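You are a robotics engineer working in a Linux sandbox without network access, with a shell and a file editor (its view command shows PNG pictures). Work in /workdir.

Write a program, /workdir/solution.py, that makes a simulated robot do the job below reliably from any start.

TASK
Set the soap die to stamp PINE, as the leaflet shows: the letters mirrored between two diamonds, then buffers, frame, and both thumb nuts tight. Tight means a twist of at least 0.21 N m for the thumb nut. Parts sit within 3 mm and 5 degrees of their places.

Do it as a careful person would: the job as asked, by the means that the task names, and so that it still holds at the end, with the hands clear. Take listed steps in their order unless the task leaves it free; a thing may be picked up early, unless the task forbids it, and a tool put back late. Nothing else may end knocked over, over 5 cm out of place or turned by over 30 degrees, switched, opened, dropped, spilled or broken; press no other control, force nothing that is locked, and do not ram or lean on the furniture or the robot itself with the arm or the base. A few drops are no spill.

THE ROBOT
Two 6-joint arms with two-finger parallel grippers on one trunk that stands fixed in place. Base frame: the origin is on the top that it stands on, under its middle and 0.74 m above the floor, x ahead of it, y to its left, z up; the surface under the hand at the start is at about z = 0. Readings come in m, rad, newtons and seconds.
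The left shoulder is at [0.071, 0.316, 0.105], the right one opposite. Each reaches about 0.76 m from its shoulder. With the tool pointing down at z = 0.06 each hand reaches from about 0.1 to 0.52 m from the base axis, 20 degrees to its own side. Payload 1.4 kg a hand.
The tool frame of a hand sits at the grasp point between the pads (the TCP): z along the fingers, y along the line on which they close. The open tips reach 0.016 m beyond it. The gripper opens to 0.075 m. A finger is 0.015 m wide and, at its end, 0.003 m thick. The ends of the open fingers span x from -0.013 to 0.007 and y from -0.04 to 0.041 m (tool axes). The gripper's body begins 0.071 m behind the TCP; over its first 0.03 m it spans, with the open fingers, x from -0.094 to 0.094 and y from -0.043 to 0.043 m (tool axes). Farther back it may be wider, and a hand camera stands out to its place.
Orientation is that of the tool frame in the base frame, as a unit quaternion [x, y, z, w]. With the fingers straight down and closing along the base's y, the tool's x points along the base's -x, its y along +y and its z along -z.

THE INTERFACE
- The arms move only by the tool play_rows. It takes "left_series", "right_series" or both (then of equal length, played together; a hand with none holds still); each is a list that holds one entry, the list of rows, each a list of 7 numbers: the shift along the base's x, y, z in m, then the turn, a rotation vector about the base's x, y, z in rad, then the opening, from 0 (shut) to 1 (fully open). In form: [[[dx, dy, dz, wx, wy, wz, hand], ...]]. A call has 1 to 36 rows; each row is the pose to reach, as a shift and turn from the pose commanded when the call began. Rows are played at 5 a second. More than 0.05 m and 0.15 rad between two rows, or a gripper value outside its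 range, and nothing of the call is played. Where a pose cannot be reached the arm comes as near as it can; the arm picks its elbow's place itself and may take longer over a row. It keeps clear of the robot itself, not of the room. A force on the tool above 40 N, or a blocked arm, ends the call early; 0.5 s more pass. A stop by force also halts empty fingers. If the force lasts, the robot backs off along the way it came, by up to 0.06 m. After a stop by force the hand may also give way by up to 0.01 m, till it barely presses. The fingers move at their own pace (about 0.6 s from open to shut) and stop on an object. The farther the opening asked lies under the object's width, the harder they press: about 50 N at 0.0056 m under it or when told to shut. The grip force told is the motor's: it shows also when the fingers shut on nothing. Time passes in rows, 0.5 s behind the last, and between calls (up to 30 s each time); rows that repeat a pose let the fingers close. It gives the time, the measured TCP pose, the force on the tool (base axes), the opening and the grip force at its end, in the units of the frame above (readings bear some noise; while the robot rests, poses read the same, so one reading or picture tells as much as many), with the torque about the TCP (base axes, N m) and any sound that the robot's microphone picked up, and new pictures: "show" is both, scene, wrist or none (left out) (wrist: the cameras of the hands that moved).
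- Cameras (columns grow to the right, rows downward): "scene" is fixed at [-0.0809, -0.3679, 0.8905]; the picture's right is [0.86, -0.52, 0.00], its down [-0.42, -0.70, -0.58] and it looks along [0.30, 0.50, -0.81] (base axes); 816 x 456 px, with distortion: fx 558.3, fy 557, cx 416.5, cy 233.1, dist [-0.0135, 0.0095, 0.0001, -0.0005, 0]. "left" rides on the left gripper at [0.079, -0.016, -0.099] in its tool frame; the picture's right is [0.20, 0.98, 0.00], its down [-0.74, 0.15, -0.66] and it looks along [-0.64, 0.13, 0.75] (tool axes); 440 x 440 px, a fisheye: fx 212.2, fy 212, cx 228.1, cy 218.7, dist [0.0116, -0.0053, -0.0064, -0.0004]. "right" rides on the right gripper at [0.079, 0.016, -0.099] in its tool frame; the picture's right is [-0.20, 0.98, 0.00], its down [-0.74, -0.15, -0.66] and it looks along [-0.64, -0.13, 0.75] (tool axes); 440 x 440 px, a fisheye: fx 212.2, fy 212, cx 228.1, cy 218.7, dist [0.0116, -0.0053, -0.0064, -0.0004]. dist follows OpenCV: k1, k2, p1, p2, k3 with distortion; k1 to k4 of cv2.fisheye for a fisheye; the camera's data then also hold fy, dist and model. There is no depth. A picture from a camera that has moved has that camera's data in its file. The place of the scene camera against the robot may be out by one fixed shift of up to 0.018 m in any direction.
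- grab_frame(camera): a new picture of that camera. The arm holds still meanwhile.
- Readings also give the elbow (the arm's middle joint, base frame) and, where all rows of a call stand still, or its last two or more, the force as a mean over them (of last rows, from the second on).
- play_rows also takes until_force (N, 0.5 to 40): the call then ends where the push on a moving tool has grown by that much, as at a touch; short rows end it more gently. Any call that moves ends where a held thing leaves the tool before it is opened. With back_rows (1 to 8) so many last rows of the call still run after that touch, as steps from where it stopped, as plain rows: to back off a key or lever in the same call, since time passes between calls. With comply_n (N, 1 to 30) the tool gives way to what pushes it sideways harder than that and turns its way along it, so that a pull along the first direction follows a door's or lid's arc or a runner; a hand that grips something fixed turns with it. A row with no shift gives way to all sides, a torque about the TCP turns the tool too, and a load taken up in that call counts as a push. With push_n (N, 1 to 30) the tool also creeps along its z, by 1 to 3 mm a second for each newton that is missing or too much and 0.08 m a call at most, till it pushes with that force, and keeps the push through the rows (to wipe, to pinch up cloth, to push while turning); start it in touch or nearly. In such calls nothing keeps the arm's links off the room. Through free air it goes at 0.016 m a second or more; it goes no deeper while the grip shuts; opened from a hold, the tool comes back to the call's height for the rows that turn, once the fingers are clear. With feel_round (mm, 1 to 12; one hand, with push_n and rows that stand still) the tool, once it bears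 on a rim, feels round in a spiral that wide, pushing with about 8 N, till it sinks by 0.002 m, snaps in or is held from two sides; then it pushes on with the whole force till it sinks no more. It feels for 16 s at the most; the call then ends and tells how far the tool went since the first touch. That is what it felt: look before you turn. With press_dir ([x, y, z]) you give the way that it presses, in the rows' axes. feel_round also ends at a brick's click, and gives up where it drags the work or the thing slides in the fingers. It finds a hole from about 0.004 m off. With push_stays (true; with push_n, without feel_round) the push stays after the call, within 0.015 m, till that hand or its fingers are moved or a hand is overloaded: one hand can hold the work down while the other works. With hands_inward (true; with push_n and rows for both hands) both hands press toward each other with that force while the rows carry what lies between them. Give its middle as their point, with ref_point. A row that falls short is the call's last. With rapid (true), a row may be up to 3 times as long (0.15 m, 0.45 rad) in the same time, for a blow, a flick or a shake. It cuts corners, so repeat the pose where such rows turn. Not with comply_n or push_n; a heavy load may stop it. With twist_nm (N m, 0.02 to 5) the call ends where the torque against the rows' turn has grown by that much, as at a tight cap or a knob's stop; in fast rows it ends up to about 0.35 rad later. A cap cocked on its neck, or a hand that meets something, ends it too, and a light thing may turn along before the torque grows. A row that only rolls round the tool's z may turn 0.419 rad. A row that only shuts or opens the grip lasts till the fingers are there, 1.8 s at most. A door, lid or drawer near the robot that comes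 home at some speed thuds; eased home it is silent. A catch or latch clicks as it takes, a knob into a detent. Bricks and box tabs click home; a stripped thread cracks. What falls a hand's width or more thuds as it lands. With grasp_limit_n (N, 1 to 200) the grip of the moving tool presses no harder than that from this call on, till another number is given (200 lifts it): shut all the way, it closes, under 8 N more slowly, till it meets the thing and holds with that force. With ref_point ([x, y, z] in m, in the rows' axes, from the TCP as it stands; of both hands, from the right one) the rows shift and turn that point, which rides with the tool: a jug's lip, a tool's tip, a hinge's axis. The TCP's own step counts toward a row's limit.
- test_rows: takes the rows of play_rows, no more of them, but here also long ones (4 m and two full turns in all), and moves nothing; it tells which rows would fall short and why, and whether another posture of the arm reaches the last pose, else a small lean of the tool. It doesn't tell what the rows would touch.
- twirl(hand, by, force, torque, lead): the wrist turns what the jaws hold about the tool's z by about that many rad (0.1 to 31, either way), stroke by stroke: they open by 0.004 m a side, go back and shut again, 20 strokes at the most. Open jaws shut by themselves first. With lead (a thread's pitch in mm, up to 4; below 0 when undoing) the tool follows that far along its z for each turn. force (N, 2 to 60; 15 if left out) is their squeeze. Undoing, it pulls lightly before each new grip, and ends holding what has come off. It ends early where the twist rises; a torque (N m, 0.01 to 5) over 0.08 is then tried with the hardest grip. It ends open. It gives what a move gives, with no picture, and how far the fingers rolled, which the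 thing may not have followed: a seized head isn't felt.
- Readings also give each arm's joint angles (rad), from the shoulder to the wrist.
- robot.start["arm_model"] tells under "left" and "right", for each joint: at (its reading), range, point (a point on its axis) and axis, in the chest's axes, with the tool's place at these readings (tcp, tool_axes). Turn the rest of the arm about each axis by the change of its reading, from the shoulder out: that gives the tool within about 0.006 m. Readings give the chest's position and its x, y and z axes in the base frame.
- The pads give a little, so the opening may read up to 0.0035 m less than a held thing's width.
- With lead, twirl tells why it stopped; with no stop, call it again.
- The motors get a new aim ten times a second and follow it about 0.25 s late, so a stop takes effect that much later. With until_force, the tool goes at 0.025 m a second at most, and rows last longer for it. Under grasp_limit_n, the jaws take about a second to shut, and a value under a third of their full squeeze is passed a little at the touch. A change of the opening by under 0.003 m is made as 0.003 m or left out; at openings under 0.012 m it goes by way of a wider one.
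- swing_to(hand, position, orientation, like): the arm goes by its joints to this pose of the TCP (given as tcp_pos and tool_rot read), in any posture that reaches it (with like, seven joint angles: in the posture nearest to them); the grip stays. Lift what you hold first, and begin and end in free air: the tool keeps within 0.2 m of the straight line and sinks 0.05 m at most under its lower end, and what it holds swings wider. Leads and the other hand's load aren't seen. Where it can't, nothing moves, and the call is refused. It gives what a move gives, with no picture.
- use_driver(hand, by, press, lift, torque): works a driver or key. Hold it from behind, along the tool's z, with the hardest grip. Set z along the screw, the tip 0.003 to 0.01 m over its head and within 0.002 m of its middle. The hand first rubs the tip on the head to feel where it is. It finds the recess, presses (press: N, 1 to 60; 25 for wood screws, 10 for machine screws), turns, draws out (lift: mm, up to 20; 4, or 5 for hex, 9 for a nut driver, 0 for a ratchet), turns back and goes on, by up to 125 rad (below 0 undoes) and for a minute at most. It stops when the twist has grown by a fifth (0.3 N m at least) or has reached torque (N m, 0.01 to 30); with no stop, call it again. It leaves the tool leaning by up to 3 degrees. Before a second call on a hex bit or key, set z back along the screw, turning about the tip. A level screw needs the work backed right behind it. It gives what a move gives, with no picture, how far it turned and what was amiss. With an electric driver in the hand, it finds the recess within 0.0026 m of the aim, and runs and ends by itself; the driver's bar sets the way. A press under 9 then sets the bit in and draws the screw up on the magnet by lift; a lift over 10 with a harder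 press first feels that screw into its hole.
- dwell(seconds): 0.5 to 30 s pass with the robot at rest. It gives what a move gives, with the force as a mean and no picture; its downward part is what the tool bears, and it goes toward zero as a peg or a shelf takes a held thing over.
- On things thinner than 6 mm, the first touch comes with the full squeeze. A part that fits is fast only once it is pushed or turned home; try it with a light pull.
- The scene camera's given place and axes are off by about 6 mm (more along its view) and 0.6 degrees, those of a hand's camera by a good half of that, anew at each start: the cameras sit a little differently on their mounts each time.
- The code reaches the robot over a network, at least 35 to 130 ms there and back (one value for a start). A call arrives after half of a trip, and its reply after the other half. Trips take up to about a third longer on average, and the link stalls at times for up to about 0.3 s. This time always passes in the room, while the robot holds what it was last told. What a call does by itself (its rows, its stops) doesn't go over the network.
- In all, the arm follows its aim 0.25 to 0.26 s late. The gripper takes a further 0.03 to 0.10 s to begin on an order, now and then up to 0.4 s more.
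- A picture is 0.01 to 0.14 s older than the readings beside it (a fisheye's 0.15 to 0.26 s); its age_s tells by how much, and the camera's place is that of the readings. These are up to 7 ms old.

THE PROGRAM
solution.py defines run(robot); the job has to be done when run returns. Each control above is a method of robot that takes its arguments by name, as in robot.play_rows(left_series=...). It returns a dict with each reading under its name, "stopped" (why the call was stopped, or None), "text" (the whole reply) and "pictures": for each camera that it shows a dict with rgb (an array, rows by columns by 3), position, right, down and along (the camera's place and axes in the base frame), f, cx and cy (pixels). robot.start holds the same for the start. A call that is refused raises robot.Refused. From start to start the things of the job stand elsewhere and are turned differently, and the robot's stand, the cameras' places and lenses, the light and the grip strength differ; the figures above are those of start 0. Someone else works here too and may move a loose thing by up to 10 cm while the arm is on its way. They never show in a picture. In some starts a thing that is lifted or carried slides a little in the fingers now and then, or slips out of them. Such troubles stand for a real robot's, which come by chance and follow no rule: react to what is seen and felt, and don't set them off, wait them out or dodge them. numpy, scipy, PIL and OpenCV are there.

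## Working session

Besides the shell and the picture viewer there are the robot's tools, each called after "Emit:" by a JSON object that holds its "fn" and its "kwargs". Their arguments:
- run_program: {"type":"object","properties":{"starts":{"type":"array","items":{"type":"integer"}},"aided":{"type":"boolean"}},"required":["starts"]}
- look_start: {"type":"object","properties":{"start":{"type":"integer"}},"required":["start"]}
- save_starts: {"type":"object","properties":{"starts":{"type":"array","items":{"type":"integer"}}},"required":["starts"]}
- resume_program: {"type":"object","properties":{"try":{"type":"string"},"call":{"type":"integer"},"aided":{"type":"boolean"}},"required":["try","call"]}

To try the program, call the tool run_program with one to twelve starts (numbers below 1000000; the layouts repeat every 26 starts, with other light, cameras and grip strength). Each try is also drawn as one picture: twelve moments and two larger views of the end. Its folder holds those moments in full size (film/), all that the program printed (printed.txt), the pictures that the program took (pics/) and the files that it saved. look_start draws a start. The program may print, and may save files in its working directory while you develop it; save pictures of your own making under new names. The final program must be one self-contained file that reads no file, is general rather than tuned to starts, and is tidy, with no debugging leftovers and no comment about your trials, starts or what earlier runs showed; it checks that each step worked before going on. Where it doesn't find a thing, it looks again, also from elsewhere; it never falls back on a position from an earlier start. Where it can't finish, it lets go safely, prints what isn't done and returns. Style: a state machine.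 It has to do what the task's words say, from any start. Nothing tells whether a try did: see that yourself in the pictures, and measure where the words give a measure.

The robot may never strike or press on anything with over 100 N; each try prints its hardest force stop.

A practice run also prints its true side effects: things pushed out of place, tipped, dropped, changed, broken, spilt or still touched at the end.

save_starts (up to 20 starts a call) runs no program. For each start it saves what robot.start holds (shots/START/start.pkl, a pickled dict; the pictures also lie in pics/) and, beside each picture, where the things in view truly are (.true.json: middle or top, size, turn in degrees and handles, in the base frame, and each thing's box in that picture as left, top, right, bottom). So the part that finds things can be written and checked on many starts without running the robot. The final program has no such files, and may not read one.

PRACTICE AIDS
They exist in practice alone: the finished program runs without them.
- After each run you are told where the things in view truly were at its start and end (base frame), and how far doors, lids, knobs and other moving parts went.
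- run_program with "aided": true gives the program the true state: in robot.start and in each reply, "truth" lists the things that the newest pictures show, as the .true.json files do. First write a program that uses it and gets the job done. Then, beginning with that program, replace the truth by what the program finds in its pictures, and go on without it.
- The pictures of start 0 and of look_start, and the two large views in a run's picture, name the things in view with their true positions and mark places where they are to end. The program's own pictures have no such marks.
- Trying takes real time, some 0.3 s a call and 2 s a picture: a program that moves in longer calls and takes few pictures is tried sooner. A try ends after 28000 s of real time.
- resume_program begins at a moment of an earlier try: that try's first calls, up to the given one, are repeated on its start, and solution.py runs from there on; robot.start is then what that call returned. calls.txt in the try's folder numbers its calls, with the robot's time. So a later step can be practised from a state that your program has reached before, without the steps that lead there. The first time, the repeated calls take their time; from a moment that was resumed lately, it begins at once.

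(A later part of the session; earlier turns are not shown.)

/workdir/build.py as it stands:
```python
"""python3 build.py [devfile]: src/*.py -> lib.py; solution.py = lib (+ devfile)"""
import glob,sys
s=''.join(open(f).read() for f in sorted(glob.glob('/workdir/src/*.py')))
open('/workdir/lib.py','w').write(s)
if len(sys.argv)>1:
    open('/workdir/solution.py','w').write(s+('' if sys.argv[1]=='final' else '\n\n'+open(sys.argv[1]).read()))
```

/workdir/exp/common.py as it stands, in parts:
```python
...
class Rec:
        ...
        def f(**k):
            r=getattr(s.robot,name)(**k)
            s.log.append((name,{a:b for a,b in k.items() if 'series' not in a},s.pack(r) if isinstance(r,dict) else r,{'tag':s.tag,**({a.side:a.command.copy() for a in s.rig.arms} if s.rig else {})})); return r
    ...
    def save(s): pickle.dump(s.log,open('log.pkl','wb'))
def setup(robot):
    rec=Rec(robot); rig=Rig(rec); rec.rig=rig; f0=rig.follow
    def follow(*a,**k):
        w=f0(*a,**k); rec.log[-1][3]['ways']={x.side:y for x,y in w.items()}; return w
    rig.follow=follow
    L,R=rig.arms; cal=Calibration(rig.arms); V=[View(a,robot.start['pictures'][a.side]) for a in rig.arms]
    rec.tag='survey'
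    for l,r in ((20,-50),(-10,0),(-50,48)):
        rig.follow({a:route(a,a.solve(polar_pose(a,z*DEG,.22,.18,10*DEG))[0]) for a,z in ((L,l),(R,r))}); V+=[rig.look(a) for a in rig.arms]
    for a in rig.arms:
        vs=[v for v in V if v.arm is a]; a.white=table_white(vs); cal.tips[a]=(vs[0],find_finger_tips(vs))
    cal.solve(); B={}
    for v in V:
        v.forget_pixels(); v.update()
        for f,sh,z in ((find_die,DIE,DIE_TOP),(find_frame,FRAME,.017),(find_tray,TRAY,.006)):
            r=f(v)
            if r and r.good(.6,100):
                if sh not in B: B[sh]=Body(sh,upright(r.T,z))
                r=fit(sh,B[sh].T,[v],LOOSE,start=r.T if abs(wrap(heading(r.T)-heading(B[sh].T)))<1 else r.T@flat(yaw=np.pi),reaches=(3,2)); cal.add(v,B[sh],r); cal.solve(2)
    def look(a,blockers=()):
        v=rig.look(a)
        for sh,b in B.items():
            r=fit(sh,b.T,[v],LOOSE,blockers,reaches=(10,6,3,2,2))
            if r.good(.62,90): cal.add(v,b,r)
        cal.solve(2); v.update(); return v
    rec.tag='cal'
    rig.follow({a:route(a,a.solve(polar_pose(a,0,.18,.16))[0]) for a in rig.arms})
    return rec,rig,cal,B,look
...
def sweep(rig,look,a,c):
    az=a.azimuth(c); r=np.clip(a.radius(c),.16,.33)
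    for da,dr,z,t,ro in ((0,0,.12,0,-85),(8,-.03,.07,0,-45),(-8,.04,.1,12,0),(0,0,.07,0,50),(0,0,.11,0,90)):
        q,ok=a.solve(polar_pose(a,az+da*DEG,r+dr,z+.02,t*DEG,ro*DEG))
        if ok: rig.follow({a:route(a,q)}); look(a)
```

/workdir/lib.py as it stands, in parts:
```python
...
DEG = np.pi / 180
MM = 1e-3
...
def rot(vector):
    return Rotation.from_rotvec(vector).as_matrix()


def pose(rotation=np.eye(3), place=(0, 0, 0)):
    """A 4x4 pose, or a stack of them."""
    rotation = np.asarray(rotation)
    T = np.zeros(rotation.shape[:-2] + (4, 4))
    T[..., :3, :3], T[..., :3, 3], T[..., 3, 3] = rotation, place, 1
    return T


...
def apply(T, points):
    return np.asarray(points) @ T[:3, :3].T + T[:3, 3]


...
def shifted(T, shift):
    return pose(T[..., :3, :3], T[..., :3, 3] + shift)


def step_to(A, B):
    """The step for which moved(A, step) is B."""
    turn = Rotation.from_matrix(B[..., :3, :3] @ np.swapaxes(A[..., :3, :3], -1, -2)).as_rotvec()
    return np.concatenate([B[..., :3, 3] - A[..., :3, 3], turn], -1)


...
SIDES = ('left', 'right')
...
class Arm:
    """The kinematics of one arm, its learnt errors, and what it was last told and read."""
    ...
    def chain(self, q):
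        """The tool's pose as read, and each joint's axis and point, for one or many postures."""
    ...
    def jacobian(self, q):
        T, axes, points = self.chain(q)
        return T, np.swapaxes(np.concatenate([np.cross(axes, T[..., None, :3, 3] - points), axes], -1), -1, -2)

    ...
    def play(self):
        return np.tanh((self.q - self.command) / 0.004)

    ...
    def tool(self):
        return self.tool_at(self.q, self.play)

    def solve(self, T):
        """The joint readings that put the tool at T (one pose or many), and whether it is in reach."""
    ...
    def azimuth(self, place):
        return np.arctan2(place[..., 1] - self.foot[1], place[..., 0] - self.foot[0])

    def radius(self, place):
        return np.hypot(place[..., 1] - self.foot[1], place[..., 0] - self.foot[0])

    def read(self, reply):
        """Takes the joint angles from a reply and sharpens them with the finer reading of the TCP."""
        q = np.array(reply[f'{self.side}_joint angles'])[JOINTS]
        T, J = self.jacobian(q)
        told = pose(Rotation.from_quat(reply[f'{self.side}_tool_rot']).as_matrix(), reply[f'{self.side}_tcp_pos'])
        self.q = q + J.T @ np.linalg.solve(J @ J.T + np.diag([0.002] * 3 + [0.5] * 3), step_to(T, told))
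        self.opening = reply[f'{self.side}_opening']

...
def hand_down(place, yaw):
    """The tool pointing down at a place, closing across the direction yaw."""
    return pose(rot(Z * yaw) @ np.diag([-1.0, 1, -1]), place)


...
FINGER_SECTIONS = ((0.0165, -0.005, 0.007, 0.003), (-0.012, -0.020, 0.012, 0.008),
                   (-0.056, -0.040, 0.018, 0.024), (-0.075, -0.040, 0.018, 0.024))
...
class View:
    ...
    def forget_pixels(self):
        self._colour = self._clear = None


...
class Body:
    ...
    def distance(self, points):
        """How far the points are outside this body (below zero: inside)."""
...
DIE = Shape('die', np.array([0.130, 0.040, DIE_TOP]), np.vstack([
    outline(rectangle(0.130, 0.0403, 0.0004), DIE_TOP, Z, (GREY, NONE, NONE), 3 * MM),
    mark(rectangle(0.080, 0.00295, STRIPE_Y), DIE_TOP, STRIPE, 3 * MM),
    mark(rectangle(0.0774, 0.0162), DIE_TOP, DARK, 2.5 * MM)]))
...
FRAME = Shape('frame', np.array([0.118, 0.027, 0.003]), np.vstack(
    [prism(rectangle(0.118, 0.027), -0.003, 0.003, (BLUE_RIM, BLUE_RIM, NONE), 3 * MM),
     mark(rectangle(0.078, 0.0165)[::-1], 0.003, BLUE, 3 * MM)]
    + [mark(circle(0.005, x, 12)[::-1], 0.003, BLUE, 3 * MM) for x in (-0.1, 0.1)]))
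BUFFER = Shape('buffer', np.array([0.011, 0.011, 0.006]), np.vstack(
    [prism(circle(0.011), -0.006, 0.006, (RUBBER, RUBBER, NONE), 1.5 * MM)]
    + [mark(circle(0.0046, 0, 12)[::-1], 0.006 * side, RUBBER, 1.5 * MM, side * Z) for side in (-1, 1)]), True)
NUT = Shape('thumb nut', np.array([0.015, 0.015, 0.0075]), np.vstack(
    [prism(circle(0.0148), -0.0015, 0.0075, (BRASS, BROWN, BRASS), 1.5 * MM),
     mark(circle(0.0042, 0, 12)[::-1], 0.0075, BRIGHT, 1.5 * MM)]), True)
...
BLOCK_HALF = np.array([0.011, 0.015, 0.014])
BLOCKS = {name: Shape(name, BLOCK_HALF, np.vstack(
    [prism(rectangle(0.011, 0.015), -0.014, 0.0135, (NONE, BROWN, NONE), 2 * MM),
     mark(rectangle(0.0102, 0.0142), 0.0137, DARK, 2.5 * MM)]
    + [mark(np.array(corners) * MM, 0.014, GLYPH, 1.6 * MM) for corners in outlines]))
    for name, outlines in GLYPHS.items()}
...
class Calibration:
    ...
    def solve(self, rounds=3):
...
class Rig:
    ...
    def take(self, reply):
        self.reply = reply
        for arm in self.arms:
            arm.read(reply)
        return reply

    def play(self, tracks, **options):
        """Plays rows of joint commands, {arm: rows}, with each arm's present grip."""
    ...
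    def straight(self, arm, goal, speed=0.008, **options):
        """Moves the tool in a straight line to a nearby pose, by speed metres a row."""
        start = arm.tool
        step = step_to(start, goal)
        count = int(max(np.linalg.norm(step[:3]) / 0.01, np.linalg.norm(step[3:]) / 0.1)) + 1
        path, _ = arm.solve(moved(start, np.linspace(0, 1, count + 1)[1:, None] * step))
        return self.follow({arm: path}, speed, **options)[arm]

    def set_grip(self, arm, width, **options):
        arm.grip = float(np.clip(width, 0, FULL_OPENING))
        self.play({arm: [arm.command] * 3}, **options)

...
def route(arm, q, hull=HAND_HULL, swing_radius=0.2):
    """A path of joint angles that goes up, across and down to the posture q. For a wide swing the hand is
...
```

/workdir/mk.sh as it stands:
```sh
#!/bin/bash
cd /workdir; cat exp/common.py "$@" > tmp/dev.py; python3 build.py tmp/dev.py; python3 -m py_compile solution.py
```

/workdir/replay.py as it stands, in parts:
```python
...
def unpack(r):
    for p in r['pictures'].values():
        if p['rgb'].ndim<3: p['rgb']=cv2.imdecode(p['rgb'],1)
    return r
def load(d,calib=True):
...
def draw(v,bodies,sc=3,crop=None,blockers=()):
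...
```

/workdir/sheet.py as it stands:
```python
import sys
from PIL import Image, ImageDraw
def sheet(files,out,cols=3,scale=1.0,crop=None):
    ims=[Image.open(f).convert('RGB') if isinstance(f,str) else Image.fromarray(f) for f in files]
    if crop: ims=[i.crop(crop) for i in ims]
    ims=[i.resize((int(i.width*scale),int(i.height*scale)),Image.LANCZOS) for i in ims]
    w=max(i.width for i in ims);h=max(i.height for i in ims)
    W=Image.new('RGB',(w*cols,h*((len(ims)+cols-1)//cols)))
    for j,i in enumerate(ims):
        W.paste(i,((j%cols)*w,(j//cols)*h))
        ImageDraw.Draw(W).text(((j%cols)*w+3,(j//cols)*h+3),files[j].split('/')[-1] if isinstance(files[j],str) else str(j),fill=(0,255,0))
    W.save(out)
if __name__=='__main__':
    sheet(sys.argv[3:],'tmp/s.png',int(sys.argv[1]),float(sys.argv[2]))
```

View /workdir/start0/pics/000_scene.png

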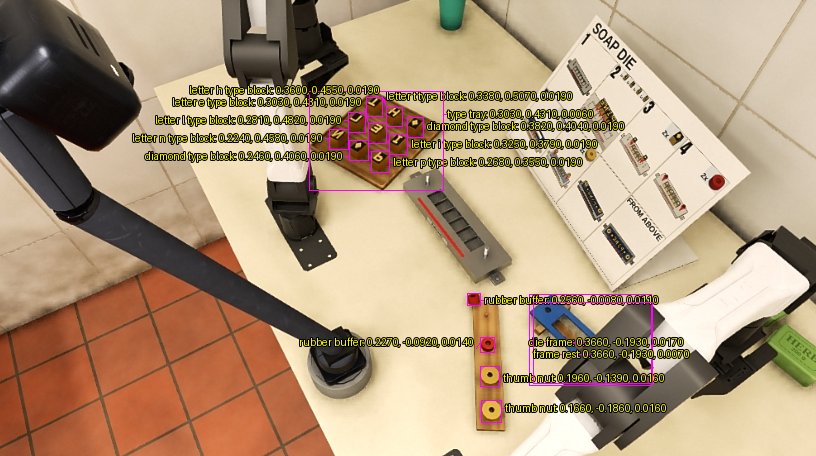

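```bash
cd /workdir && python3 build.py && cat > tmp/d1.py <<'E'
from replay import *
for d in ['runs/009_start0']+sorted(glob.glob('runs/010_start*'))[:5]:
    L=pickle.load(open(d+'/log.pkl','rb')); st=unpack(L[0][2]); A={h:Arm(st,h) for h in SIDES}
    for h,a in A.items():
        E=[];W=[];C=[]
        for name,k,r,x in L[1:]:
            if name=='play_rows' and 'ways' in x and h in x['ways']:
                a.read(r); E.append((x[h]-a.q)/DEG); W.append(x['ways'][h]); C.append(step_to(a.chain(x[h])[0],a.chain(a.q)[0])[:3]*1e3)
        E=np.array(E);W=np.array(W)
        if len(E)<8: continue
        print(d[-7:],h[0],len(E),' | '.join('%5.2f±%.2f %5.2f±%.2f'%tuple(f(E[W[:,j]==s,j]) if (W[:,j]==s).any() else 0 for s in (1,-1) for f in (np.mean,np.std)) for j in range(6)), np.std(C,0).round(1))
print(L[3][2]['text'] if 'text' in L[3][2] else L[3][2].keys())
print([ (t['name'],t.get('size')) for t in st['truth'] if 'block' not in t['name']])
print(A['left'].limits/DEG)
E
./py tmp/d1.py; ls runs; cat runs/010_start1/calls.txt | head -20
```

```text
_start1 l 12 -0.35±0.55 -0.29±0.54 | -0.65±0.78 -0.19±0.49 | -0.17±0.35 -0.88±1.54 | -0.27±0.57 -0.01±0.87 |  0.01±0.89 -0.32±0.72 | -0.46±0.55 -0.92±0.90 [2.1 1.4 2.1]
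_start1 r 21 -0.61±0.87 -0.47±0.85 |  0.72±0.87  0.85±0.48 | -1.14±0.98 -0.18±0.71 |  0.19±0.21  0.44±0.60 | -0.25±0.06 -0.04±0.28 |  0.98±0.86  0.81±0.87 [1.2 2.  0.9]
start10 l 14  0.03±0.14 -0.04±0.10 | -0.24±0.18  0.19±0.27 | -0.24±0.22  0.00±0.22 |  0.01±0.26  0.12±0.23 | -0.04±0.11  0.05±0.08 | -0.01±0.19 -0.03±0.21 [1.2 1.  1.1]
start10 r 19  0.08±0.14 -0.02±0.11 | -0.07±0.26 -0.05±0.19 | -0.08±0.19 -0.06±0.24 | -0.09±0.09  0.01±0.20 | -0.01±0.14  0.14±0.07 |  0.13±0.16 -0.00±0.24 [0.7 0.8 1.1]
start14 l 14 -0.51±0.64 -0.36±0.79 | -0.47±0.55 -0.09±0.37 | -0.77±0.64 -0.56±0.78 | -0.11±0.40  0.18±0.83 |  0.05±0.90 -0.87±0.72 | -0.11±0.57 -1.04±0.94 [1.8 1.5 1.9]
start18 l 14  0.09±0.19 -0.20±0.10 | -0.24±0.19  0.02±0.22 |  0.03±0.29 -0.07±0.23 | -0.18±0.23 -0.08±0.31 | -0.14±0.10  0.09±0.09 | -0.05±0.20 -0.16±0.12 [0.8 1.  1.2]
start18 r 19  0.10±0.13 -0.13±0.12 | -0.06±0.19  0.20±0.08 | -0.21±0.21 -0.01±0.32 | -0.09±0.13  0.04±0.13 | -0.11±0.09  0.10±0.08 |  0.01±0.18 -0.07±0.19 [0.8 1.  0.7]
start19 l 14  0.07±0.12 -0.13±0.07 | -0.10±0.15  0.04±0.16 | -0.06±0.09 -0.04±0.17 | -0.11±0.05 -0.07±0.07 | -0.08±0.15  0.07±0.11 |  0.03±0.13  0.01±0.18 [0.6 0.7 0.9]
start19 r 18  0.04±0.12 -2.75±6.80 | -0.37±0.57  0.19±0.27 |  0.40±1.82  0.06±0.31 |  0.03±0.21 -0.36±1.20 | -0.14±0.12  0.04±0.09 | 10.40±27.99 -0.14±0.26 [2.5 4.6 6.3]
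taken
[('die frame', [0.236, 0.054, 0.006]), ('rubber buffer', [0.022, 0.022, 0.012]), ('rubber buffer', [0.022, 0.022, 0.012]), ('thumb nut', [0.03, 0.03, 0.015]), ('thumb nut', [0.03, 0.03, 0.015]), ('type tray', [0.2, 0.22, 0.012]), ('herb soap bar', [0.088, 0.056, 0.036])]
[[-148.  -88.    2.  -88.    2. -118.]
 [ 173.  118.  175.   88.  178.  118.]]
003_start23
004_start0
005_start1
005_start14
006_start0
006_start14
006_start16
006_start24
006_start7
006_start9
007_start24
008_start0
009_start0
010_start1
010_start10
010_start14
010_start18
010_start19
010_start23
010_start4
010_start8
1 3.4 s play_rows
2 3.5 s grab_frame
3 3.6 s grab_frame
4 6.7 s play_rows
5 6.8 s grab_frame
6 7.0 s grab_frame
7 10.0 s play_rows
8 10.1 s grab_frame
9 10.2 s grab_frame
10 13.2 s play_rows
11 19.3 s play_rows
12 19.4 s grab_frame
13 22.5 s play_rows
14 22.6 s grab_frame
15 25.1 s play_rows
16 25.2 s grab_frame
17 28.5 s play_rows
18 28.6 s grab_frame
19 31.5 s play_rows
20 31.6 s grab_frame
```

```bash
cd /workdir && cat > tmp/d2.py <<'E'
from replay import *
for d,h in (('runs/010_start1','right'),('runs/010_start14','left'),('runs/010_start19','right')):
    L=pickle.load(open(d+'/log.pkl','rb')); st=unpack(L[0][2]); a=Arm(st,h); print(d)
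    n=0
    for i,(name,k,r,x) in enumerate(L):
        if name=='play_rows' and 'ways' in x and h in x['ways']:
            a.read(r); s=step_to(a.chain(x[h])[0],a.chain(a.q)[0]); n+=1
            if n<13 or '19' in d and n<20: print(i,(x[h]/DEG).round(0),((x[h]-a.q)/DEG).round(1),(s[:3]*1e3).round(1), [l for l in r['text'].split('\n') if 'short' in l or 'reach' in l])
print(L[4][2]['text'])
E
./py tmp/d2.py
```

```text
runs/010_start1
1 [-49.  -8.  98.  79.  91.   1.] [-0.1  0.2 -0.2  0.4 -0.3  0.1] [ 0.1 -0.8 -0.5] []
4 [-0. -7. 98. 79. 90. -0.] [ 0.1 -0.4 -0.  -0.1  0.2  0.5] [-0.2 -0.3 -1.6] []
7 [46. -8. 98. 79. 88. -2.] [ 0.2  0.5 -0.5 -0.1  0.1  0.3] [-1.4 -2.6 -0.6] []
10 [ -2. -11. 107.  88.  89.   2.] [-1.8  0.5 -0.   0.5 -0.3  0. ] [1.3 4.1 0.7] ['right hand out of reach, approached as far as the arm can: row 10 (row 10: joint 4 at its end (1 is at the shoulder); short by 0.006 m and 0.035 rad)']
26 [-15. -18. 117.  85.  89.  75.] [-1.8  0.6 -0.3 -0.3 -0.4  0. ] [-3.3  4.7  0. ] []
28 [ -4. -19. 129.  74.  88.  37.] [-2.2  0.8 -0.5  0.1 -0.3 -0.6] [-2.5  4.4 -0.4] []
30 [-10. -12. 116.  68.  88.   1.] [-1.5  0.9 -1.1  0.  -0.6 -0.1] [-4.   4.5 -1.8] []
32 [  7. -12. 124.  72.  88. -40.] [-1.5  0.6 -0.8  0.1 -0.   0.2] [-2.9  3.7 -1.3] []
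34 [ 11. -18. 119.  83.  88. -76.] [-1.   1.1 -0.5  0.1  0.3  0.5] [-1.7  3.5  0.5] []
36 [ 56.   7. 108.  68.  88.  71.] [-1.  -1.   0.9 -0.3 -0.3  0.6] [-2.1  3.5 -1. ] []
38 [36. 17. 97. 70. 88. 76.] [-1.  -0.6  0.9 -0.4 -0.3  0.8] [-1.8  4.   0.2] []
40 [-60.  34.  73.  77.  89. -48.] [-0.2  1.7 -2.6  1.3 -0.2  1.3] [-2.   3.4  0.2] []
runs/010_start14
1 [-19.  -8.  98.  79.  91.   1.] [ 0.1  0.3 -0.5  0.7 -0.2 -0.1] [ 0.9  1.4 -1. ] []
4 [10. -7. 98. 79. 90. -0.] [ 0.1 -0.2  0.2 -0.3  0.   0.3] [-0.5  0.6 -0. ] []
7 [49. -8. 98. 79. 89. -1.] [ 0.1  0.3 -0.   0.3  0.   0.2] [ 0.8 -0.4  1. ] []
10 [  1.  -8. 104.  86.  92.  -1.] [-0.2 -0.1 -0.7  0.   0.  -0.4] [-2.5 -1.  -2.7] ['right hand out of reach, approached as far as the arm can: row 10 (row 10: joint 4 at its end (1 is at the shoulder); short by 0.015 m and 0.105 rad)']
11 [ 64.   4.  98.  80.  90. -79.] [-1.6  0.  -1.4  1.3 -1.4 -2. ] [-4.1 -1.1 -5. ] []
13 [ 54.   1. 111.  69.  91. -40.] [-1.2 -0.2 -1.   0.1 -1.5 -1.1] [-3.6  2.8 -3.6] []
15 [64.  7. 97. 65. 91. -1.] [-0.4 -1.2  0.5 -1.3 -0.5 -0.6] [-2.3  2.3 -4.1] []
17 [ 50.   8. 104.  69.  91.  43.] [ 0.2 -0.7 -0.3 -0.4  0.8  0.1] [-3.3  2.  -3.8] []
19 [ 47.   2. 102.  78.  91.  80.] [ 0.7  0.3 -1.4  0.6  1.5  0.6] [-3.3  1.6 -3.6] []
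21 [ 64.  11. 104.  66.  91.  20.] [-0.1 -1.1  0.1 -0.9  0.2 -0.6] [-3.   2.8 -4. ] []
23 [ 66.  19.  93.  69.  91. -36.] [-1.1 -0.9 -0.3 -0.5 -1.3 -1.5] [-4.4  2.4 -4.5] []
25 [ 65.  -2. 118.  65.  91. -70.] [-1.4 -0.1 -1.3  0.8 -1.6 -2.2] [-3.2  2.6 -4.6] []
runs/010_start19
1 [-49.  -8.  98.  79.  91.   1.] [-0.3  0.3 -0.3  0.2 -0.4 -0.9] [ 0.3  0.7 -0.1] []
4 [-0. -7. 98. 79. 90. -0.] [-0.1 -0.6  0.5 -0.1 -0.1  0.3] [ 1.8 -0.2 -0.3] []
7 [46. -8. 98. 79. 88. -2.] [-0.1  0.3 -0.5 -0.2  0.1  0.3] [-2.4 -1.9 -1.2] []
10 [ -2.  -9. 107.  88.  90.   2.] [-0.3  0.6 -0.6  0.4 -0.  -0.5] [-1.2  1.1 -1. ] []
30 [40.  5. 97. 82. 89. 78.] [ 0.2 -0.4  0.1 -0.1  0.1  0.3] [ 0.8 -0.4 -1.2] []
32 [ 50.   4. 109.  71.  89.  41.] [ 0.2  0.3 -0.3  0.1  0.1 -0.1] [-0.2 -1.1 -0. ] []
34 [40. 11. 93. 68. 89.  2.] [-0.1  0.1 -0.4  0.2 -0.2 -0.4] [-0.8  0.  -1.1] []
36 [ 55.  11. 101.  73.  90. -41.] [ 0.1  0.3 -0.2 -0.1 -0.2  0. ] [ 0.2 -1.5  1. ] []
38 [ 57.   4.  99.  81.  90. -79.] [-0.   0.4 -0.  -0.  -0.1 -0.3] [-0.3 -0.6  1.8] []
40 [31. 34. 72. 78. 90. 80.] [-0.1 -0.   0.1 -0.  -0.   0.1] [-0.1  0.5  0.2] []
42 [ 61.  24.  86.  73.  90. -46.] [ 0.1 -0.2  0.1 -0.1  0.  -0.3] [ 0.1 -0.5 -0.9] []
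44 [ 62.  22.  93.  69.  90. -62.] [ 0.  -0.1  0.2 -0.1 -0.  -0.1] [ 0.2  0.3 -0. ] []
46 [ 56.  15.  99.  70.  90. -13.] [-0.2 -0.3  0.2 -0.3 -0.   0.1] [-0.8  0.3 -0.3] []
48 [ 59.  15. 103.  66.  90. -32.] [-0.1  0.1 -0.1  0.1 -0.  -0.4] [-0.7  0.3  0.2] []
50 [ 52.   4. 112.  68.  90.  -4.] [-0.2  0.1 -0.  -0.2 -0.1 -0. ] [-0.8 -0.3  0.6] []
52 [ 61.  -1. 121.  64.  90. -63.] [-0.  -0.2 -0.  -0.1 -0.2 -0.4] [-0.2 -0.7 -0.6] []
54 [ 60. -20. 133.  71.  90. -41.] [-0.1  0.3  0.   0.1 -0.2 -0.4] [0.2 0.4 0.7] []
56 [ 33. -24. 139.  70.  90.  72.] [-20.7  -1.7   6.9  -4.5  -0.   84.4] [-10.5 -20.   27.1] ["right hand out of reach, approached as far as the arm can: row 8 (row 8: the arm would meet the robot's body; short by 0.003 m and 0.14 rad)"]
time_s: 6.6
left_tcp_pos: [0.2863, 0.2606, 0.1782]
left_tool_rot: [0.086, 0.993, -0.007, 0.083]
left_ft_force: [0.1, -0.6, 0.4]
left_wrist_torque: [0.01, 0.04, -0.01]
left_opening: 0.075
left_grasp_force: 0.1
left_joint angles: [0.173, -0.126, 0.0, 1.714, 1.384, 1.571, -0.002]
left_elbow: [0.047, 0.302, 0.3671]
right_tcp_pos: [0.2923, -0.3008, 0.1802]
right_tool_rot: [-0.003, 0.996, 0.002, 0.086]
right_ft_force: [-0.3, -0.8, -0.1]
right_wrist_torque: [-0.01, -0.06, 0.06]
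right_opening: 0.075
right_grasp_force: 0.2
right_joint angles: [-0.005, -0.12, 0.0, 1.702, 1.386, 1.566, -0.01]
right_elbow: [0.048, -0.3001, 0.3669]
left joints allow a turn about the tool's z of: [2.094, -2.094]
right joints allow a turn about the tool's z of: [2.094, -2.094]
chest position: [-0.0, 0.0, 0.1049]
chest axes: [[1.0, 0.0, 0.0], [0.0, 1.0, 0.0], [0.0, 0.0, 1.0]]
```

```bash
cd /workdir && cat > tmp/d3.py <<'E'
from replay import *
L=pickle.load(open('runs/010_start1/log.pkl','rb'))
r=L[10][2]; print([k for k in r if not k.startswith(('left_','right_'))], r['stopped']); print(r['text'][:200],'...',r['text'][-420:])
print(L[0][2].keys())
import json
for s in (0,3,14,16):
    T=json.load(open(glob.glob(f'shots/{s}/pics/*scene*true.json')[0]))
    T=T if isinstance(T,list) else T.get('things',T)
    print(s,[(t['name'],t.get('centre'),t.get('size'),t.get('yaw')) for t in T if 'block' not in t['name']])
E
./py tmp/d3.py; ls runs/010_start1 runs/010_start1/film | head -30
```

```text
['stopped', 'text', 'time_s', 'right hand out of reach, approached as far as the arm can', "left joints allow a turn about the tool's z of", "right joints allow a turn about the tool's z of", 'chest position', 'chest axes', 'truth', 'pictures'] None
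time_s: 13.2
left_tcp_pos: [0.2532, 0.2915, 0.1575]
left_tool_rot: [0.03, 0.999, 0.007, -0.016]
left_ft_force: [0.0, -1.3, 0.8]
left_wrist_torque: [-0.01, 0.0, 0.0]
left_opening: 0.0749
left_grasp_for ... 
right_elbow: [0.027, -0.3001, 0.3639]
right hand out of reach, approached as far as the arm can: row 10 (row 10: joint 4 at its end (1 is at the shoulder); short by 0.006 m and 0.035 rad)
left joints allow a turn about the tool's z of: [1.92, -1.92]
right joints allow a turn about the tool's z of: [0.524, -0.524]
chest position: [-0.0001, 0.0001, 0.105]
chest axes: [[1.0, 0.0, 0.0], [0.0, 1.0, 0.0], [0.0, 0.0, 1.0]]
dict_keys(['stopped', 'text', 'time_s', 'left_tcp_pos', 'left_tool_rot', 'left_ft_force', 'left_wrist_torque', 'left_opening', 'left_grasp_force', 'left_joint angles', 'left_elbow', 'right_tcp_pos', 'right_tool_rot', 'right_ft_force', 'right_wrist_torque', 'right_opening', 'right_grasp_force', 'right_joint angles', 'right_elbow', 'chest position', 'chest axes', 'truth', 'pictures', 'arm_model'])
0 [('die frame', [0.366, -0.193, 0.017], [0.236, 0.054, 0.006], -81.0), ('rubber buffer', [0.256, -0.008, 0.011], [0.022, 0.022, 0.012], 4.0), ('rubber buffer', [0.227, -0.092, 0.014], [0.022, 0.022, 0.012], -123.0), ('thumb nut', [0.196, -0.139, 0.016], [0.03, 0.03, 0.015], -123.0), ('thumb nut', [0.166, -0.186, 0.016], [0.03, 0.03, 0.015], -123.0), ('frame rest', [0.366, -0.193, 0.007], [0.184, 0.08, 0.014], -81.0), ('type tray', [0.303, 0.431, 0.006], [0.2, 0.22, 0.012], -67.0)]
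3 [('die frame', [0.375, -0.605, 0.017], [0.236, 0.054, 0.006], -74.0), ('rubber buffer', [0.231, -0.451, 0.014], [0.022, 0.022, 0.012], -87.0), ('rubber buffer', [0.234, -0.507, 0.014], [0.022, 0.022, 0.012], -87.0), ('thumb nut', [0.237, -0.563, 0.016], [0.03, 0.03, 0.015], -87.0), ('thumb nut', [0.24, -0.619, 0.016], [0.03, 0.03, 0.015], -87.0), ('peg board', [0.236, -0.535, 0.008], [0.22, 0.044, 0.016], -87.0), ('type tray', [0.337, 0.087, 0.006], [0.2, 0.22, 0.012], -94.0)]
14 [('die frame', [0.636, -0.33, 0.017], [0.236, 0.054, 0.006], -51.0), ('rubber buffer', [0.37, -0.349, 0.014], [0.022, 0.022, 0.012], 46.0), ('rubber buffer', [0.421, -0.354, 0.014], [0.022, 0.022, 0.012], -58.0), ('thumb nut', [0.491, -0.382, 0.016], [0.03, 0.03, 0.015], -12.0), ('thumb nut', [0.546, -0.393, 0.016], [0.03, 0.03, 0.015], -12.0), ('peg board', [0.463, -0.376, 0.008], [0.22, 0.044, 0.016], -12.0), ('frame rest', [0.636, -0.33, 0.007], [0.184, 0.08, 0.014], -51.0), ('tall cup', [0.226, 0.509, 0.048], [0.072, 0.07, 0.095], -45.0)]
16 [('die frame', [0.4, -0.574, 0.017], [0.236, 0.054, 0.006], -93.0), ('rubber buffer', [0.25, -0.444, 0.014], [0.022, 0.022, 0.012], -113.0), ('rubber buffer', [0.228, -0.496, 0.014], [0.022, 0.022, 0.012], -113.0), ('thumb nut', [0.207, -0.548, 0.016], [0.03, 0.03, 0.015], -113.0), ('thumb nut', [0.185, -0.599, 0.016], [0.03, 0.03, 0.015], -113.0), ('soap die leaflet', [0.582, -0.383, 0.133], [0.42, 0.193, 0.265], -88.0), ('tall cup', [0.67, 0.3, 0.048], [0.072, 0.07, 0.095], -90.0)]
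runs/010_start1:
calls.txt
film
film.png
log.pkl
pics
printed.txt
solution.py

runs/010_start1/film:
00_0s.png
01_13s.png
02_19s.png
03_31s.png
04_39s.png
05_54s.png
06_60s.png
07_73s.png
08_80s.png
09_92s.png
10_98s.png
11_109s.png
```

```bash
cd /workdir && cat > tmp/d4.py <<'E'
from replay import *
from sheet import sheet
ims=[]
L,A,V,cal,B=load('runs/009_start0')
for v in V:
    if isinstance(v.tag,tuple) and 'frame' in v.tag[1]: ims.append(draw(v,[(FRAME,B[FRAME].T)],2))
c=[v for v in V if v.tag=='cal' and v.arm.side=='left']
ims.append(draw(c[3],[],2))
sheet(ims,'tmp/s.png',2,.8)
E
./py tmp/d4.py
```

```text
(no output)
```

View /workdir/tmp/s.png

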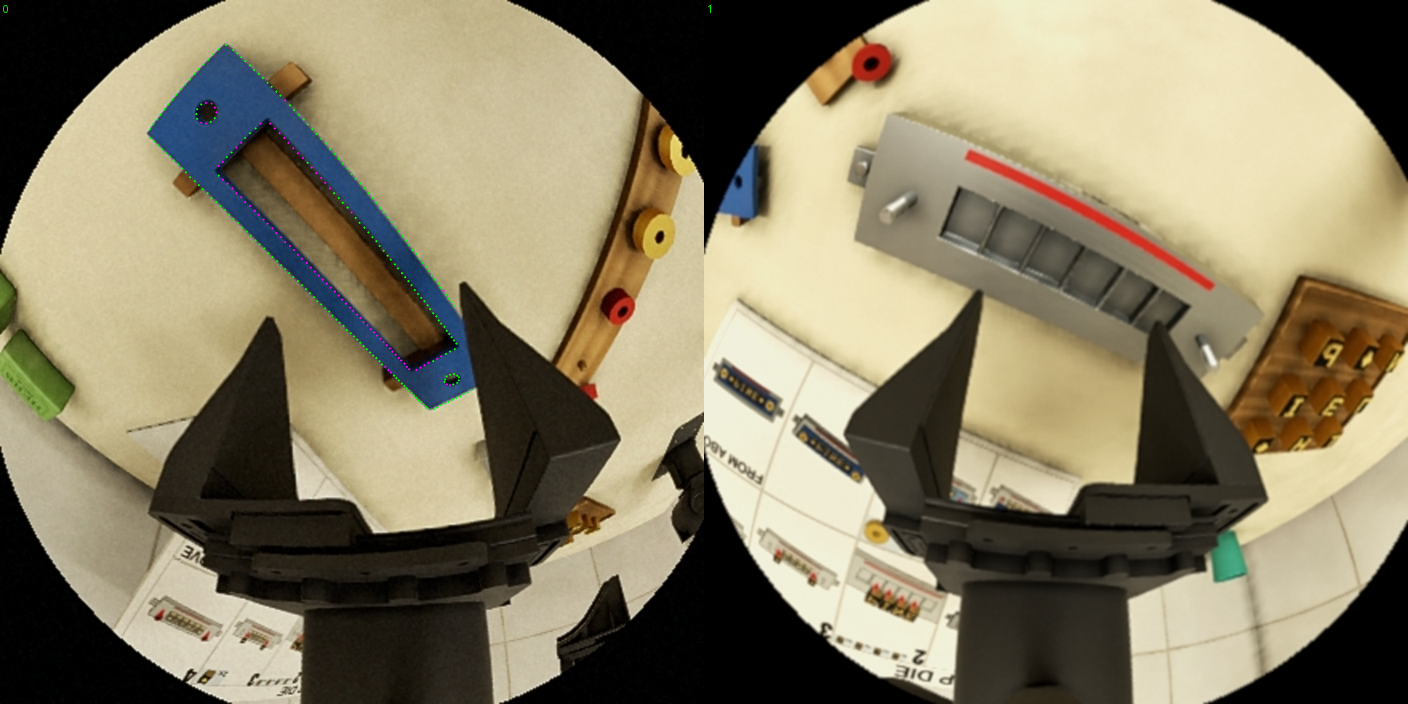

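```bash
cd /workdir
cat > src/75_grasps.py <<'E'


# ---------------------------------------------------------------- planning grasps

TIP = 0.016
TURNS = np.arange(24) * 15 * DEG


@dataclass(eq=False)
class Holds:
    """Ways to hold a shape: the tool's pose in the shape's axes, the width between the pads, and a cost."""
    T: np.ndarray
    width: np.ndarray
    cost: np.ndarray

    def __getitem__(self, index):
        return Holds(self.T[index], self.width[index], self.cost[index])


def make_holds(anchors, yaws, leans, depths, half):
    """The tips reach beyond an anchor by a depth; the tool leans about the line on which the fingers close."""
    ways = list(itertools.product(anchors, yaws, leans, depths))
    T = [pose(rot(Z * yaw * DEG) @ rot(Y * lean * DEG), anchor) @ hand_down((TIP - depth) * Z, 0)
         for anchor, yaw, lean, depth in ways]
    width = [2 * half[1 if yaw % 180 == 0 else 0] for _, yaw, _, _ in ways]
    cost = [(anchor[0] / 0.03) ** 2 + (depths[0] - depth) / 0.006 + (yaw % 180 != 0) for anchor, yaw, _, depth in ways]
    return Holds(np.array(T), np.array(width), np.array(cost))


ALL_LEANS = np.arange(-180, 180, 7.5)
HOLDS = {BUFFER: make_holds([np.zeros(3)], [0], ALL_LEANS, (0.004, 0.001), BUFFER.half),
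         NUT: make_holds([0.003 * Z], [0], ALL_LEANS, (0.0055, 0.0025), NUT.half),
         FRAME: make_holds([x * X for x in (0, 0.02, -0.02, 0.04, -0.04, 0.055, -0.055)], [0, 180],
                           np.arange(-37.5, 38, 7.5), (0.007, 0.002, -0.001), FRAME.half),
         **dict.fromkeys(BLOCKS.values(), make_holds([np.zeros(3)], [0, 90, 180, 270], ALL_LEANS, (0.002,), BLOCK_HALF))}


def symmetries(shape):
    """The turns that leave a shape looking the same."""
    if shape.round:
        return pose(rot(TURNS[:, None] * Z))
    return pose(rot(np.array([0] if shape.name in 'PELT' else [0, np.pi])[:, None] * Z))


def hand_points(opening):
    """Points on the fingers and on the gripper's body."""
    sections = np.array(FINGER_SECTIONS[::-1]).T
    fingers = []
    for z in (TIP, 0.008, 0, -0.012, -0.03, -0.056):
        x0, x1, thick = (np.interp(z, sections[0], values) for values in sections[1:])
        fingers += [(x, side * (opening / 2 + y), z) for x in (x0 - 2 * MM, (x0 + x1) / 2, x1)
                    for side in (-1, 1) for y in (0, thick)]
    return np.array(fingers + [(x, y, -0.071) for x in (-0.094, -0.045, 0, 0.045, 0.094) for y in (-0.043, 0, 0.043)])


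def clearance(tools, opening, obstacles):
    """The least distances from the hand, at each tool pose, to the obstacles' sides and to the table."""
    points = hand_points(opening) @ np.swapaxes(tools[:, :3, :3], 1, 2) + tools[:, None, :3, 3]
    room = np.full(len(tools), 0.02)
    for body in obstacles:
        near = body.distance(tools[:, :3, 3]) < 0.15
        if near.any():
            room[near] = np.minimum(room[near], body.distance(points[near]).min(1))
    return room, points[..., 2].min(1)


def tool_costs(arm, tools, opening, obstacles):
    """How awkward each tool pose is for the arm: infinite where it is out of reach or in the way of things."""
    cost = np.full(len(tools), np.inf)
    tilt = np.arccos(np.clip(-tools[:, 2, 2], -1, 1))
    live = np.nonzero((tilt < 46 * DEG) & (arm.radius(tools[:, :3, 3]) < 0.66))[0]
    if len(live):
        room, height = clearance(tools[live], opening, obstacles)
        keep = (room > 0.7 * MM) & (height > 0.7 * MM)
        live, room = live[keep], room[keep]
    if len(live):
        q, reached = arm.solve(tools[live])
        reached &= arm.solve(shifted(tools[live], 0.02 * Z))[1]
        awkward = (tilt[live] / (20 * DEG)) ** 2 + (q[:, 5] / (95 * DEG)) ** 4 + np.maximum(0, 1 - room / 0.005)
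        cost[live] = np.where(reached, awkward, np.inf)
    return cost


def best_tools(arm, places, holds, obstacles, spare):
    """For each hold the least cost over the given poses of the part, and the tool's pose for it."""
    tools = places[None] @ holds.T[:, None]
    cost = np.full(tools.shape[:2], np.inf)
    for width in np.unique(holds.width):
        same = holds.width == width
        cost[same] = tool_costs(arm, tools[same].reshape(-1, 4, 4), width + spare, obstacles).reshape(-1, len(places))
    return cost.min(1), tools[np.arange(len(tools)), cost.argmin(1)]
E
cat > exp/e2.py <<'E'
def brief(r,side):
    return {k.replace(side+'_',''):v for k,v in r.items() if k not in ('text','pictures','truth','arm_model') and not k.startswith(('chest','right' if side=='left' else 'left')) and 'elbow' not in k and 'rot' not in k and 'allow' not in k}
def run(robot):
    rec,rig,cal,B,look=setup(robot)
    try:
        a=rig.arms[0]; die=B[DIE]; rec.tag='cal'; sweep(rig,look,a,die.place); rec.tag='test'
        # swing_to as a re-sync
        T=hand_down(apply(die.T,[0,-.09,.05]),a.azimuth(die.place)); q,ok=a.solve(T); rig.follow({a:route(a,q)})
        def miss(): return ((a.command-a.q)/DEG).round(2),(step_to(a.chain(a.command)[0],a.chain(a.q)[0])[:3]*1e3).round(1)
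        print('before',*miss())
        for dz in (0,.01,0,-.02):
            G=shifted(a.chain(a.command)[0],dz*Z); t0=rig.reply['time_s']
            for _ in range(3):
                T,J=a.jacobian(a.command); a.command=a.command+np.linalg.solve(J,step_to(T,G))
            r=rig.take(rec.swing_to(hand='left',position=G[:3,3].tolist(),orientation=Rotation.from_matrix(G[:3,:3]).as_quat().tolist(),like=np.insert(a.command,2,0).tolist()))
            print('swing',dz,round(r['time_s']-t0,1),*miss())
        print(r['text'][-300:])
        # stiffness on the table: closed fingers
        rig.set_grip(a,0); print(brief(rig.reply,'left'))
        T=hand_down(apply(die.T,[0,-.09,0])*[1,1,0]+.022*Z,a.azimuth(die.place)); rig.straight(a,T)
        for dz in (0,3,6,9,12,16,20,26):
            q,_=a.solve(shifted(T,-dz*MM*Z)); rig.play({a:[q]*4}); print(dz,(a.tool[:3,3]*1e3).round(1),(step_to(T,a.tool)[3:]/DEG).round(1),rig.reply['left_ft_force'],rig.reply['left_wrist_torque'])
        rig.straight(a,shifted(T,.02*Z)); print('after',*miss())
        r=rec.test_rows(left_series=[[[-.2,.1,0,0,0,1.,0]]]); print(r)
        r=rec.test_rows(left_series=[[[0,0,.01,0,0,0,0]]]); print(r)
    finally: rec.save()
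E
sed -i 's/polar_pose(a,0,.18,.16)/polar_pose(a,0,.2,.13)/g' exp/common.py; ./mk.sh exp/e2.py
```

```text
(no output)
```

Emit:
{"fn": "run_program", "kwargs": {"starts": [0], "aided": true}}

```text
start 0: the program ran to its end; ended at 57 s after 38 calls; force stops 0; side effects: none; picture: runs/011_start0/film.png
truly, at the start (base frame, m): letter n type block middle [0.224, 0.458, 0.019], turned -64.0 degrees; diamond type block middle [0.246, 0.406, 0.019], turned -69.0 degrees; letter p type block middle [0.268, 0.355, 0.019], turned 111.0 degrees; letter e type block middle [0.303, 0.431, 0.019], turned -71.0 degrees; letter i type block middle [0.325, 0.379, 0.019], turned -66.0 degrees; diamond type block middle [0.382, 0.404, 0.019], turned -63.0 degrees; die frame middle [0.366, -0.193, 0.017], turned -81.0 degrees; rubber buffer middle [0.256, -0.008, 0.011], turned 4.0 degrees; rubber buffer middle [0.227, -0.092, 0.014], turned -123.0 degrees; thumb nut middle [0.196, -0.139, 0.016], turned -123.0 degrees; thumb nut middle [0.166, -0.186, 0.016], turned -123.0 degrees; letter l type block middle [0.281, 0.482, 0.019], turned -65.0 degrees; frame rest middle [0.366, -0.193, 0.007], turned -81.0 degrees; letter t type block middle [0.338, 0.507, 0.019], turned 114.0 degrees; type tray middle [0.303, 0.431, 0.006], turned -67.0 degrees; letter h type block middle [0.36, 0.455, 0.019], turned -70.0 degrees
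truly, at the end (base frame, m): letter n type block middle [0.224, 0.458, 0.019], turned -64.0 degrees; diamond type block middle [0.246, 0.406, 0.019], turned -69.0 degrees; letter p type block middle [0.268, 0.355, 0.019], turned 111.0 degrees; letter e type block middle [0.303, 0.431, 0.019], turned -71.0 degrees; letter i type block middle [0.325, 0.379, 0.019], turned -66.0 degrees; diamond type block middle [0.382, 0.404, 0.019], turned -63.0 degrees; die frame middle [0.366, -0.193, 0.017], turned -81.0 degrees; rubber buffer middle [0.256, -0.008, 0.011], turned 4.0 degrees; rubber buffer middle [0.227, -0.092, 0.014], turned -123.0 degrees; thumb nut middle [0.196, -0.139, 0.016], turned -123.0 degrees; thumb nut middle [0.166, -0.186, 0.016], turned -123.0 degrees; frame rest middle [0.366, -0.193, 0.007], turned -81.0 degrees; peg board middle [0.212, -0.115, 0.008], turned -123.0 degrees; type tray middle [0.303, 0.431, 0.006], turned -67.0 degrees; letter h type block middle [0.36, 0.455, 0.019], turned -70.0 degrees; letter l type block middle [0.281, 0.482, 0.019], turned -65.0 degrees
 'foot_top_z': [0.005, 0.033]}], 'pictures': {}}
{'stopped': None, 'text': 'every row is in reach', 'every row is in reach': '', 'truth': [{'name': 'letter n type block', 'centre': [0.224, 0.458, 0.019], 'size': [0.022, 0.03, 0.028], 'yaw': -64.0, 'tilt': 0, 'foot_top_z': [0.005, 0.033]}, {'name': 'diamond type block', 'centre': [0.246, 0.406, 0.019], 'size': [0.022, 0.03, 0.028], 'yaw': -69.0, 'tilt': 0, 'foot_top_z': [0.005, 0.033]}, {'name': 'letter p type block', 'centre': [0.268, 0.355, 0.019], 'size': [0.022, 0.03, 0.028], 'yaw': 111.0, 'tilt': 0, 'foot_top_z': [0.005, 0.033]}, {'name': 'letter e type block', 'centre': [0.303, 0.431, 0.019], 'size': [0.022, 0.03, 0.028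], 'yaw': -71.0, 'tilt': 0, 'foot_top_z': [0.005, 0.033]}, {'name': 'letter i type block', 'centre': [0.325, 0.379, 0.019], 'size': [0.022, 0.03, 0.028], 'yaw': -66.0, 'tilt': 0, 'foot_top_z': [0.005, 0.033]}, {'name': 'diamond type block', 'centre': [0.382, 0.404, 0.019], 'size': [0.022, 0.03, 0.028], 'yaw': -63.0, 'tilt': 0, 'foot_top_z': [0.005, 0.033]}, {'name': 'die frame', 'centre': [0.366, -0.193, 0.017], 'size': [0.236, 0.054, 0.006], 'yaw': -81.0, 'tilt': 0, 'foot_top_z': [0.014, 0.02]}, {'name': 'rubber buffer', 'centre': [0.256, -0.008, 0.011], 'size': [0.022, 0.022, 0.012], 'yaw': 4.0, 'tilt': 38, 'foot_top_z': [-0.002, 0.025]}, {'name': 'rubber buffer', 'centre': [0.227, -0.092, 0.014], 'size': [0.022, 0.022, 0.012], 'yaw': -123.0, 'tilt': 0, 'foot_top_z': [0.008, 0.02]}, {'name': 'thumb nut', 'centre': [0.196, -0.139, 0.016], 'size': [0.03, 0.03, 0.015], 'yaw': -123.0, 'tilt': 0, 'foot_top_z': [0.008, 0.023]}, {'name': 'thumb nut', 'centre': [0.166, -0.186, 0.016], 'size': [0.03, 0.03, 0.015], 'yaw': -123.0, 'tilt': 0, 'foot_top_z': [0.008, 0.023]}, {'name': 'frame rest', 'centre': [0.366, -0.193, 0.007], 'size': [0.184, 0.08, 0.014], 'yaw': -81.0, 'tilt': 0, 'foot_top_z': [0.0, 0.014]}, {'name': 'peg board', 'centre': [0.212, -0.115, 0.008], 'size': [0.22, 0.044, 0.016], 'yaw': -123.0, 'tilt': 0, 'foot_top_z': [0.0, 0.016]}, {'name': 'type tray', 'centre': [0.303, 0.431, 0.006], 'size': [0.2, 0.22, 0.012], 'yaw': -67.0, 'tilt': 0, 'foot_top_z': [0.0, 0.012]}, {'name': 'letter h type block', 'centre': [0.36, 0.455, 0.019], 'size': [0.022, 0.03, 0.028], 'yaw': -70.0, 'tilt': 0, 'foot_top_z': [0.005, 0.033]}, {'name': 'letter l type block', 'centre': [0.281, 0.482, 0.019], 'size': [0.022, 0.03, 0.028], 'yaw': -65.0, 'tilt': 0, 'foot_top_z': [0.005, 0.033]}],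 'pictures': {}}
```

```bash
cd /workdir && cut -c1-330 runs/011_start0/printed.txt | head -40
```

```text
before [ 0.14 -0.06 -0.05 -0.03  0.17 -0.32] [-0.4  0.2 -0.4]
swing 0 0.9 [ 0.15 -0.07 -0.04 -0.03  0.17 -0.32] [-0.3  0.2 -0.4]
swing 0.01 0.9 [ 0.13 -0.58 -0.49  0.19  0.14 -0.17] [-1.6  1.4 -4. ]
swing 0 0.7 [ 0.17 -0.63 -0.46  0.19  0.12 -0.13] [-1.3  1.5 -4.1]
swing -0.02 0.9 [ 0.12  0.44  0.64 -0.53  0.16 -0.1 ] [ 1.3 -1.1  4.2]
0.3, 0.2]
right_wrist_torque: [0.02, 0.02, -0.01]
right_opening: 0.075
right_grasp_force: 0.1
right_joint angles: [0.002, -0.094, 0.0, 1.915, 1.351, 1.531, 0.005]
right_elbow: [0.055, -0.2999, 0.3679]
chest position: [-0.0, 0.0, 0.1051]
chest axes: [[1.0, 0.0, 0.0], [0.0, 1.0, 0.0], [0.0, 0.0, 1.0]]
{'stopped': None, 'time_s': 41.1, 'tcp_pos': [0.2368, 0.1488, 0.0535], 'ft_force': [-0.6, -0.3, 0.1], 'mean force': [-0.19, -0.01, 0.94], 'wrist_torque': [0.01, 0.0, 0.01], 'opening': 0.0, 'grasp_force': 33.5, 'joint angles': [0.702, 0.058, 0.0, 2.054, 1.028, 1.567, 0.019]}
0 [229.3 143.3  21.2] [0.2 0.2 0.1] [-1.1, 1.1, -0.8] [0.01, -0.01, 0.0]
3 [230.4 142.8  21. ] [0.  0.1 0.1] [-0.3, 0.8, 0.0] [0.03, 0.03, 0.04]
6 [231.8 141.6  20. ] [-0.3 -0.3  0.1] [-0.4, 0.7, 1.6] [0.03, 0.02, 0.0]
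9 [231.9 141.9  17.2] [-0.3 -0.2  0.2] [0.1, -0.3, 1.6] [0.01, 0.04, 0.05]
12 [231.6 141.6  16.3] [-0.2 -0.2  0.1] [-0.2, 0.2, 4.7] [-0.04, -0.03, 0.0]
16 [231.6 141.5  16.1] [-0.3 -0.3  0. ] [0.5, -0.6, 8.5] [0.0, -0.03, 0.01]
20 [231.5 141.4  15.9] [-0.3 -0.3  0. ] [1.7, 0.5, 11.9] [-0.06, -0.08, 0.02]
26 [231.3 141.3  15.7] [-0.2 -0.2  0.1] [1.7, -0.8, 18.1] [-0.05, -0.06, -0.01]
after [ 0.2   0.24 -0.03 -0.03  0.06 -0.01] [0.4 0.5 0.8]
{'stopped': None, 'text': "left hand would fall short: row 1 (row 1: the arm would meet the robot's body; short by 0.084 m and 0.367 rad; no clear posture reaches the last pose from here)", 'left hand would fall short': "row 1 (row 1: the arm would meet the robot's body; short by 0.084 m and 0.367 rad; no clear posture reaches t
{'stopped': None, 'text': 'every row is in reach', 'every row is in reach': '', 'truth': [{'name': 'letter n type block', 'centre': [0.224, 0.458, 0.019], 'size': [0.022, 0.03, 0.028], 'yaw': -64.0, 'tilt': 0, 'foot_top_z': [0.005, 0.033]}, {'name': 'diamond type block', 'centre': [0.246, 0.406, 0.019], 'size': [0.022, 0.03, 0.0
```

```bash
cd /workdir
cat > tmp/cache.py <<'E'
from replay import *
D={}
for d in ['runs/009_start0']+sorted(glob.glob('runs/010_start*')):
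    L,A,V,cal,B=load(d)
    for v in V: v.forget_pixels()
    D[d.split('start')[1]]=(V,{s.name:b.T for s,b in B.items()})
pickle.dump(D,open('tmp/views.pkl','wb'))
E
./py tmp/cache.py; cat > tmp/n1.py <<'E'
from replay import *
from sheet import sheet
D=pickle.load(open('tmp/views.pkl','rb')); ims=[]
for s,(V,B) in D.items():
    k=0
    for v in V:
        if isinstance(v.tag,tuple) and 'nut' in v.tag[1]:
            k+=1
            if k%2==0: ims.append(draw(v,[],3,(np.array(v.tag[2]),45)))
sheet(ims,'tmp/s.png',6,.9)
E
./py tmp/n1.py
```

```text
(no output)
```

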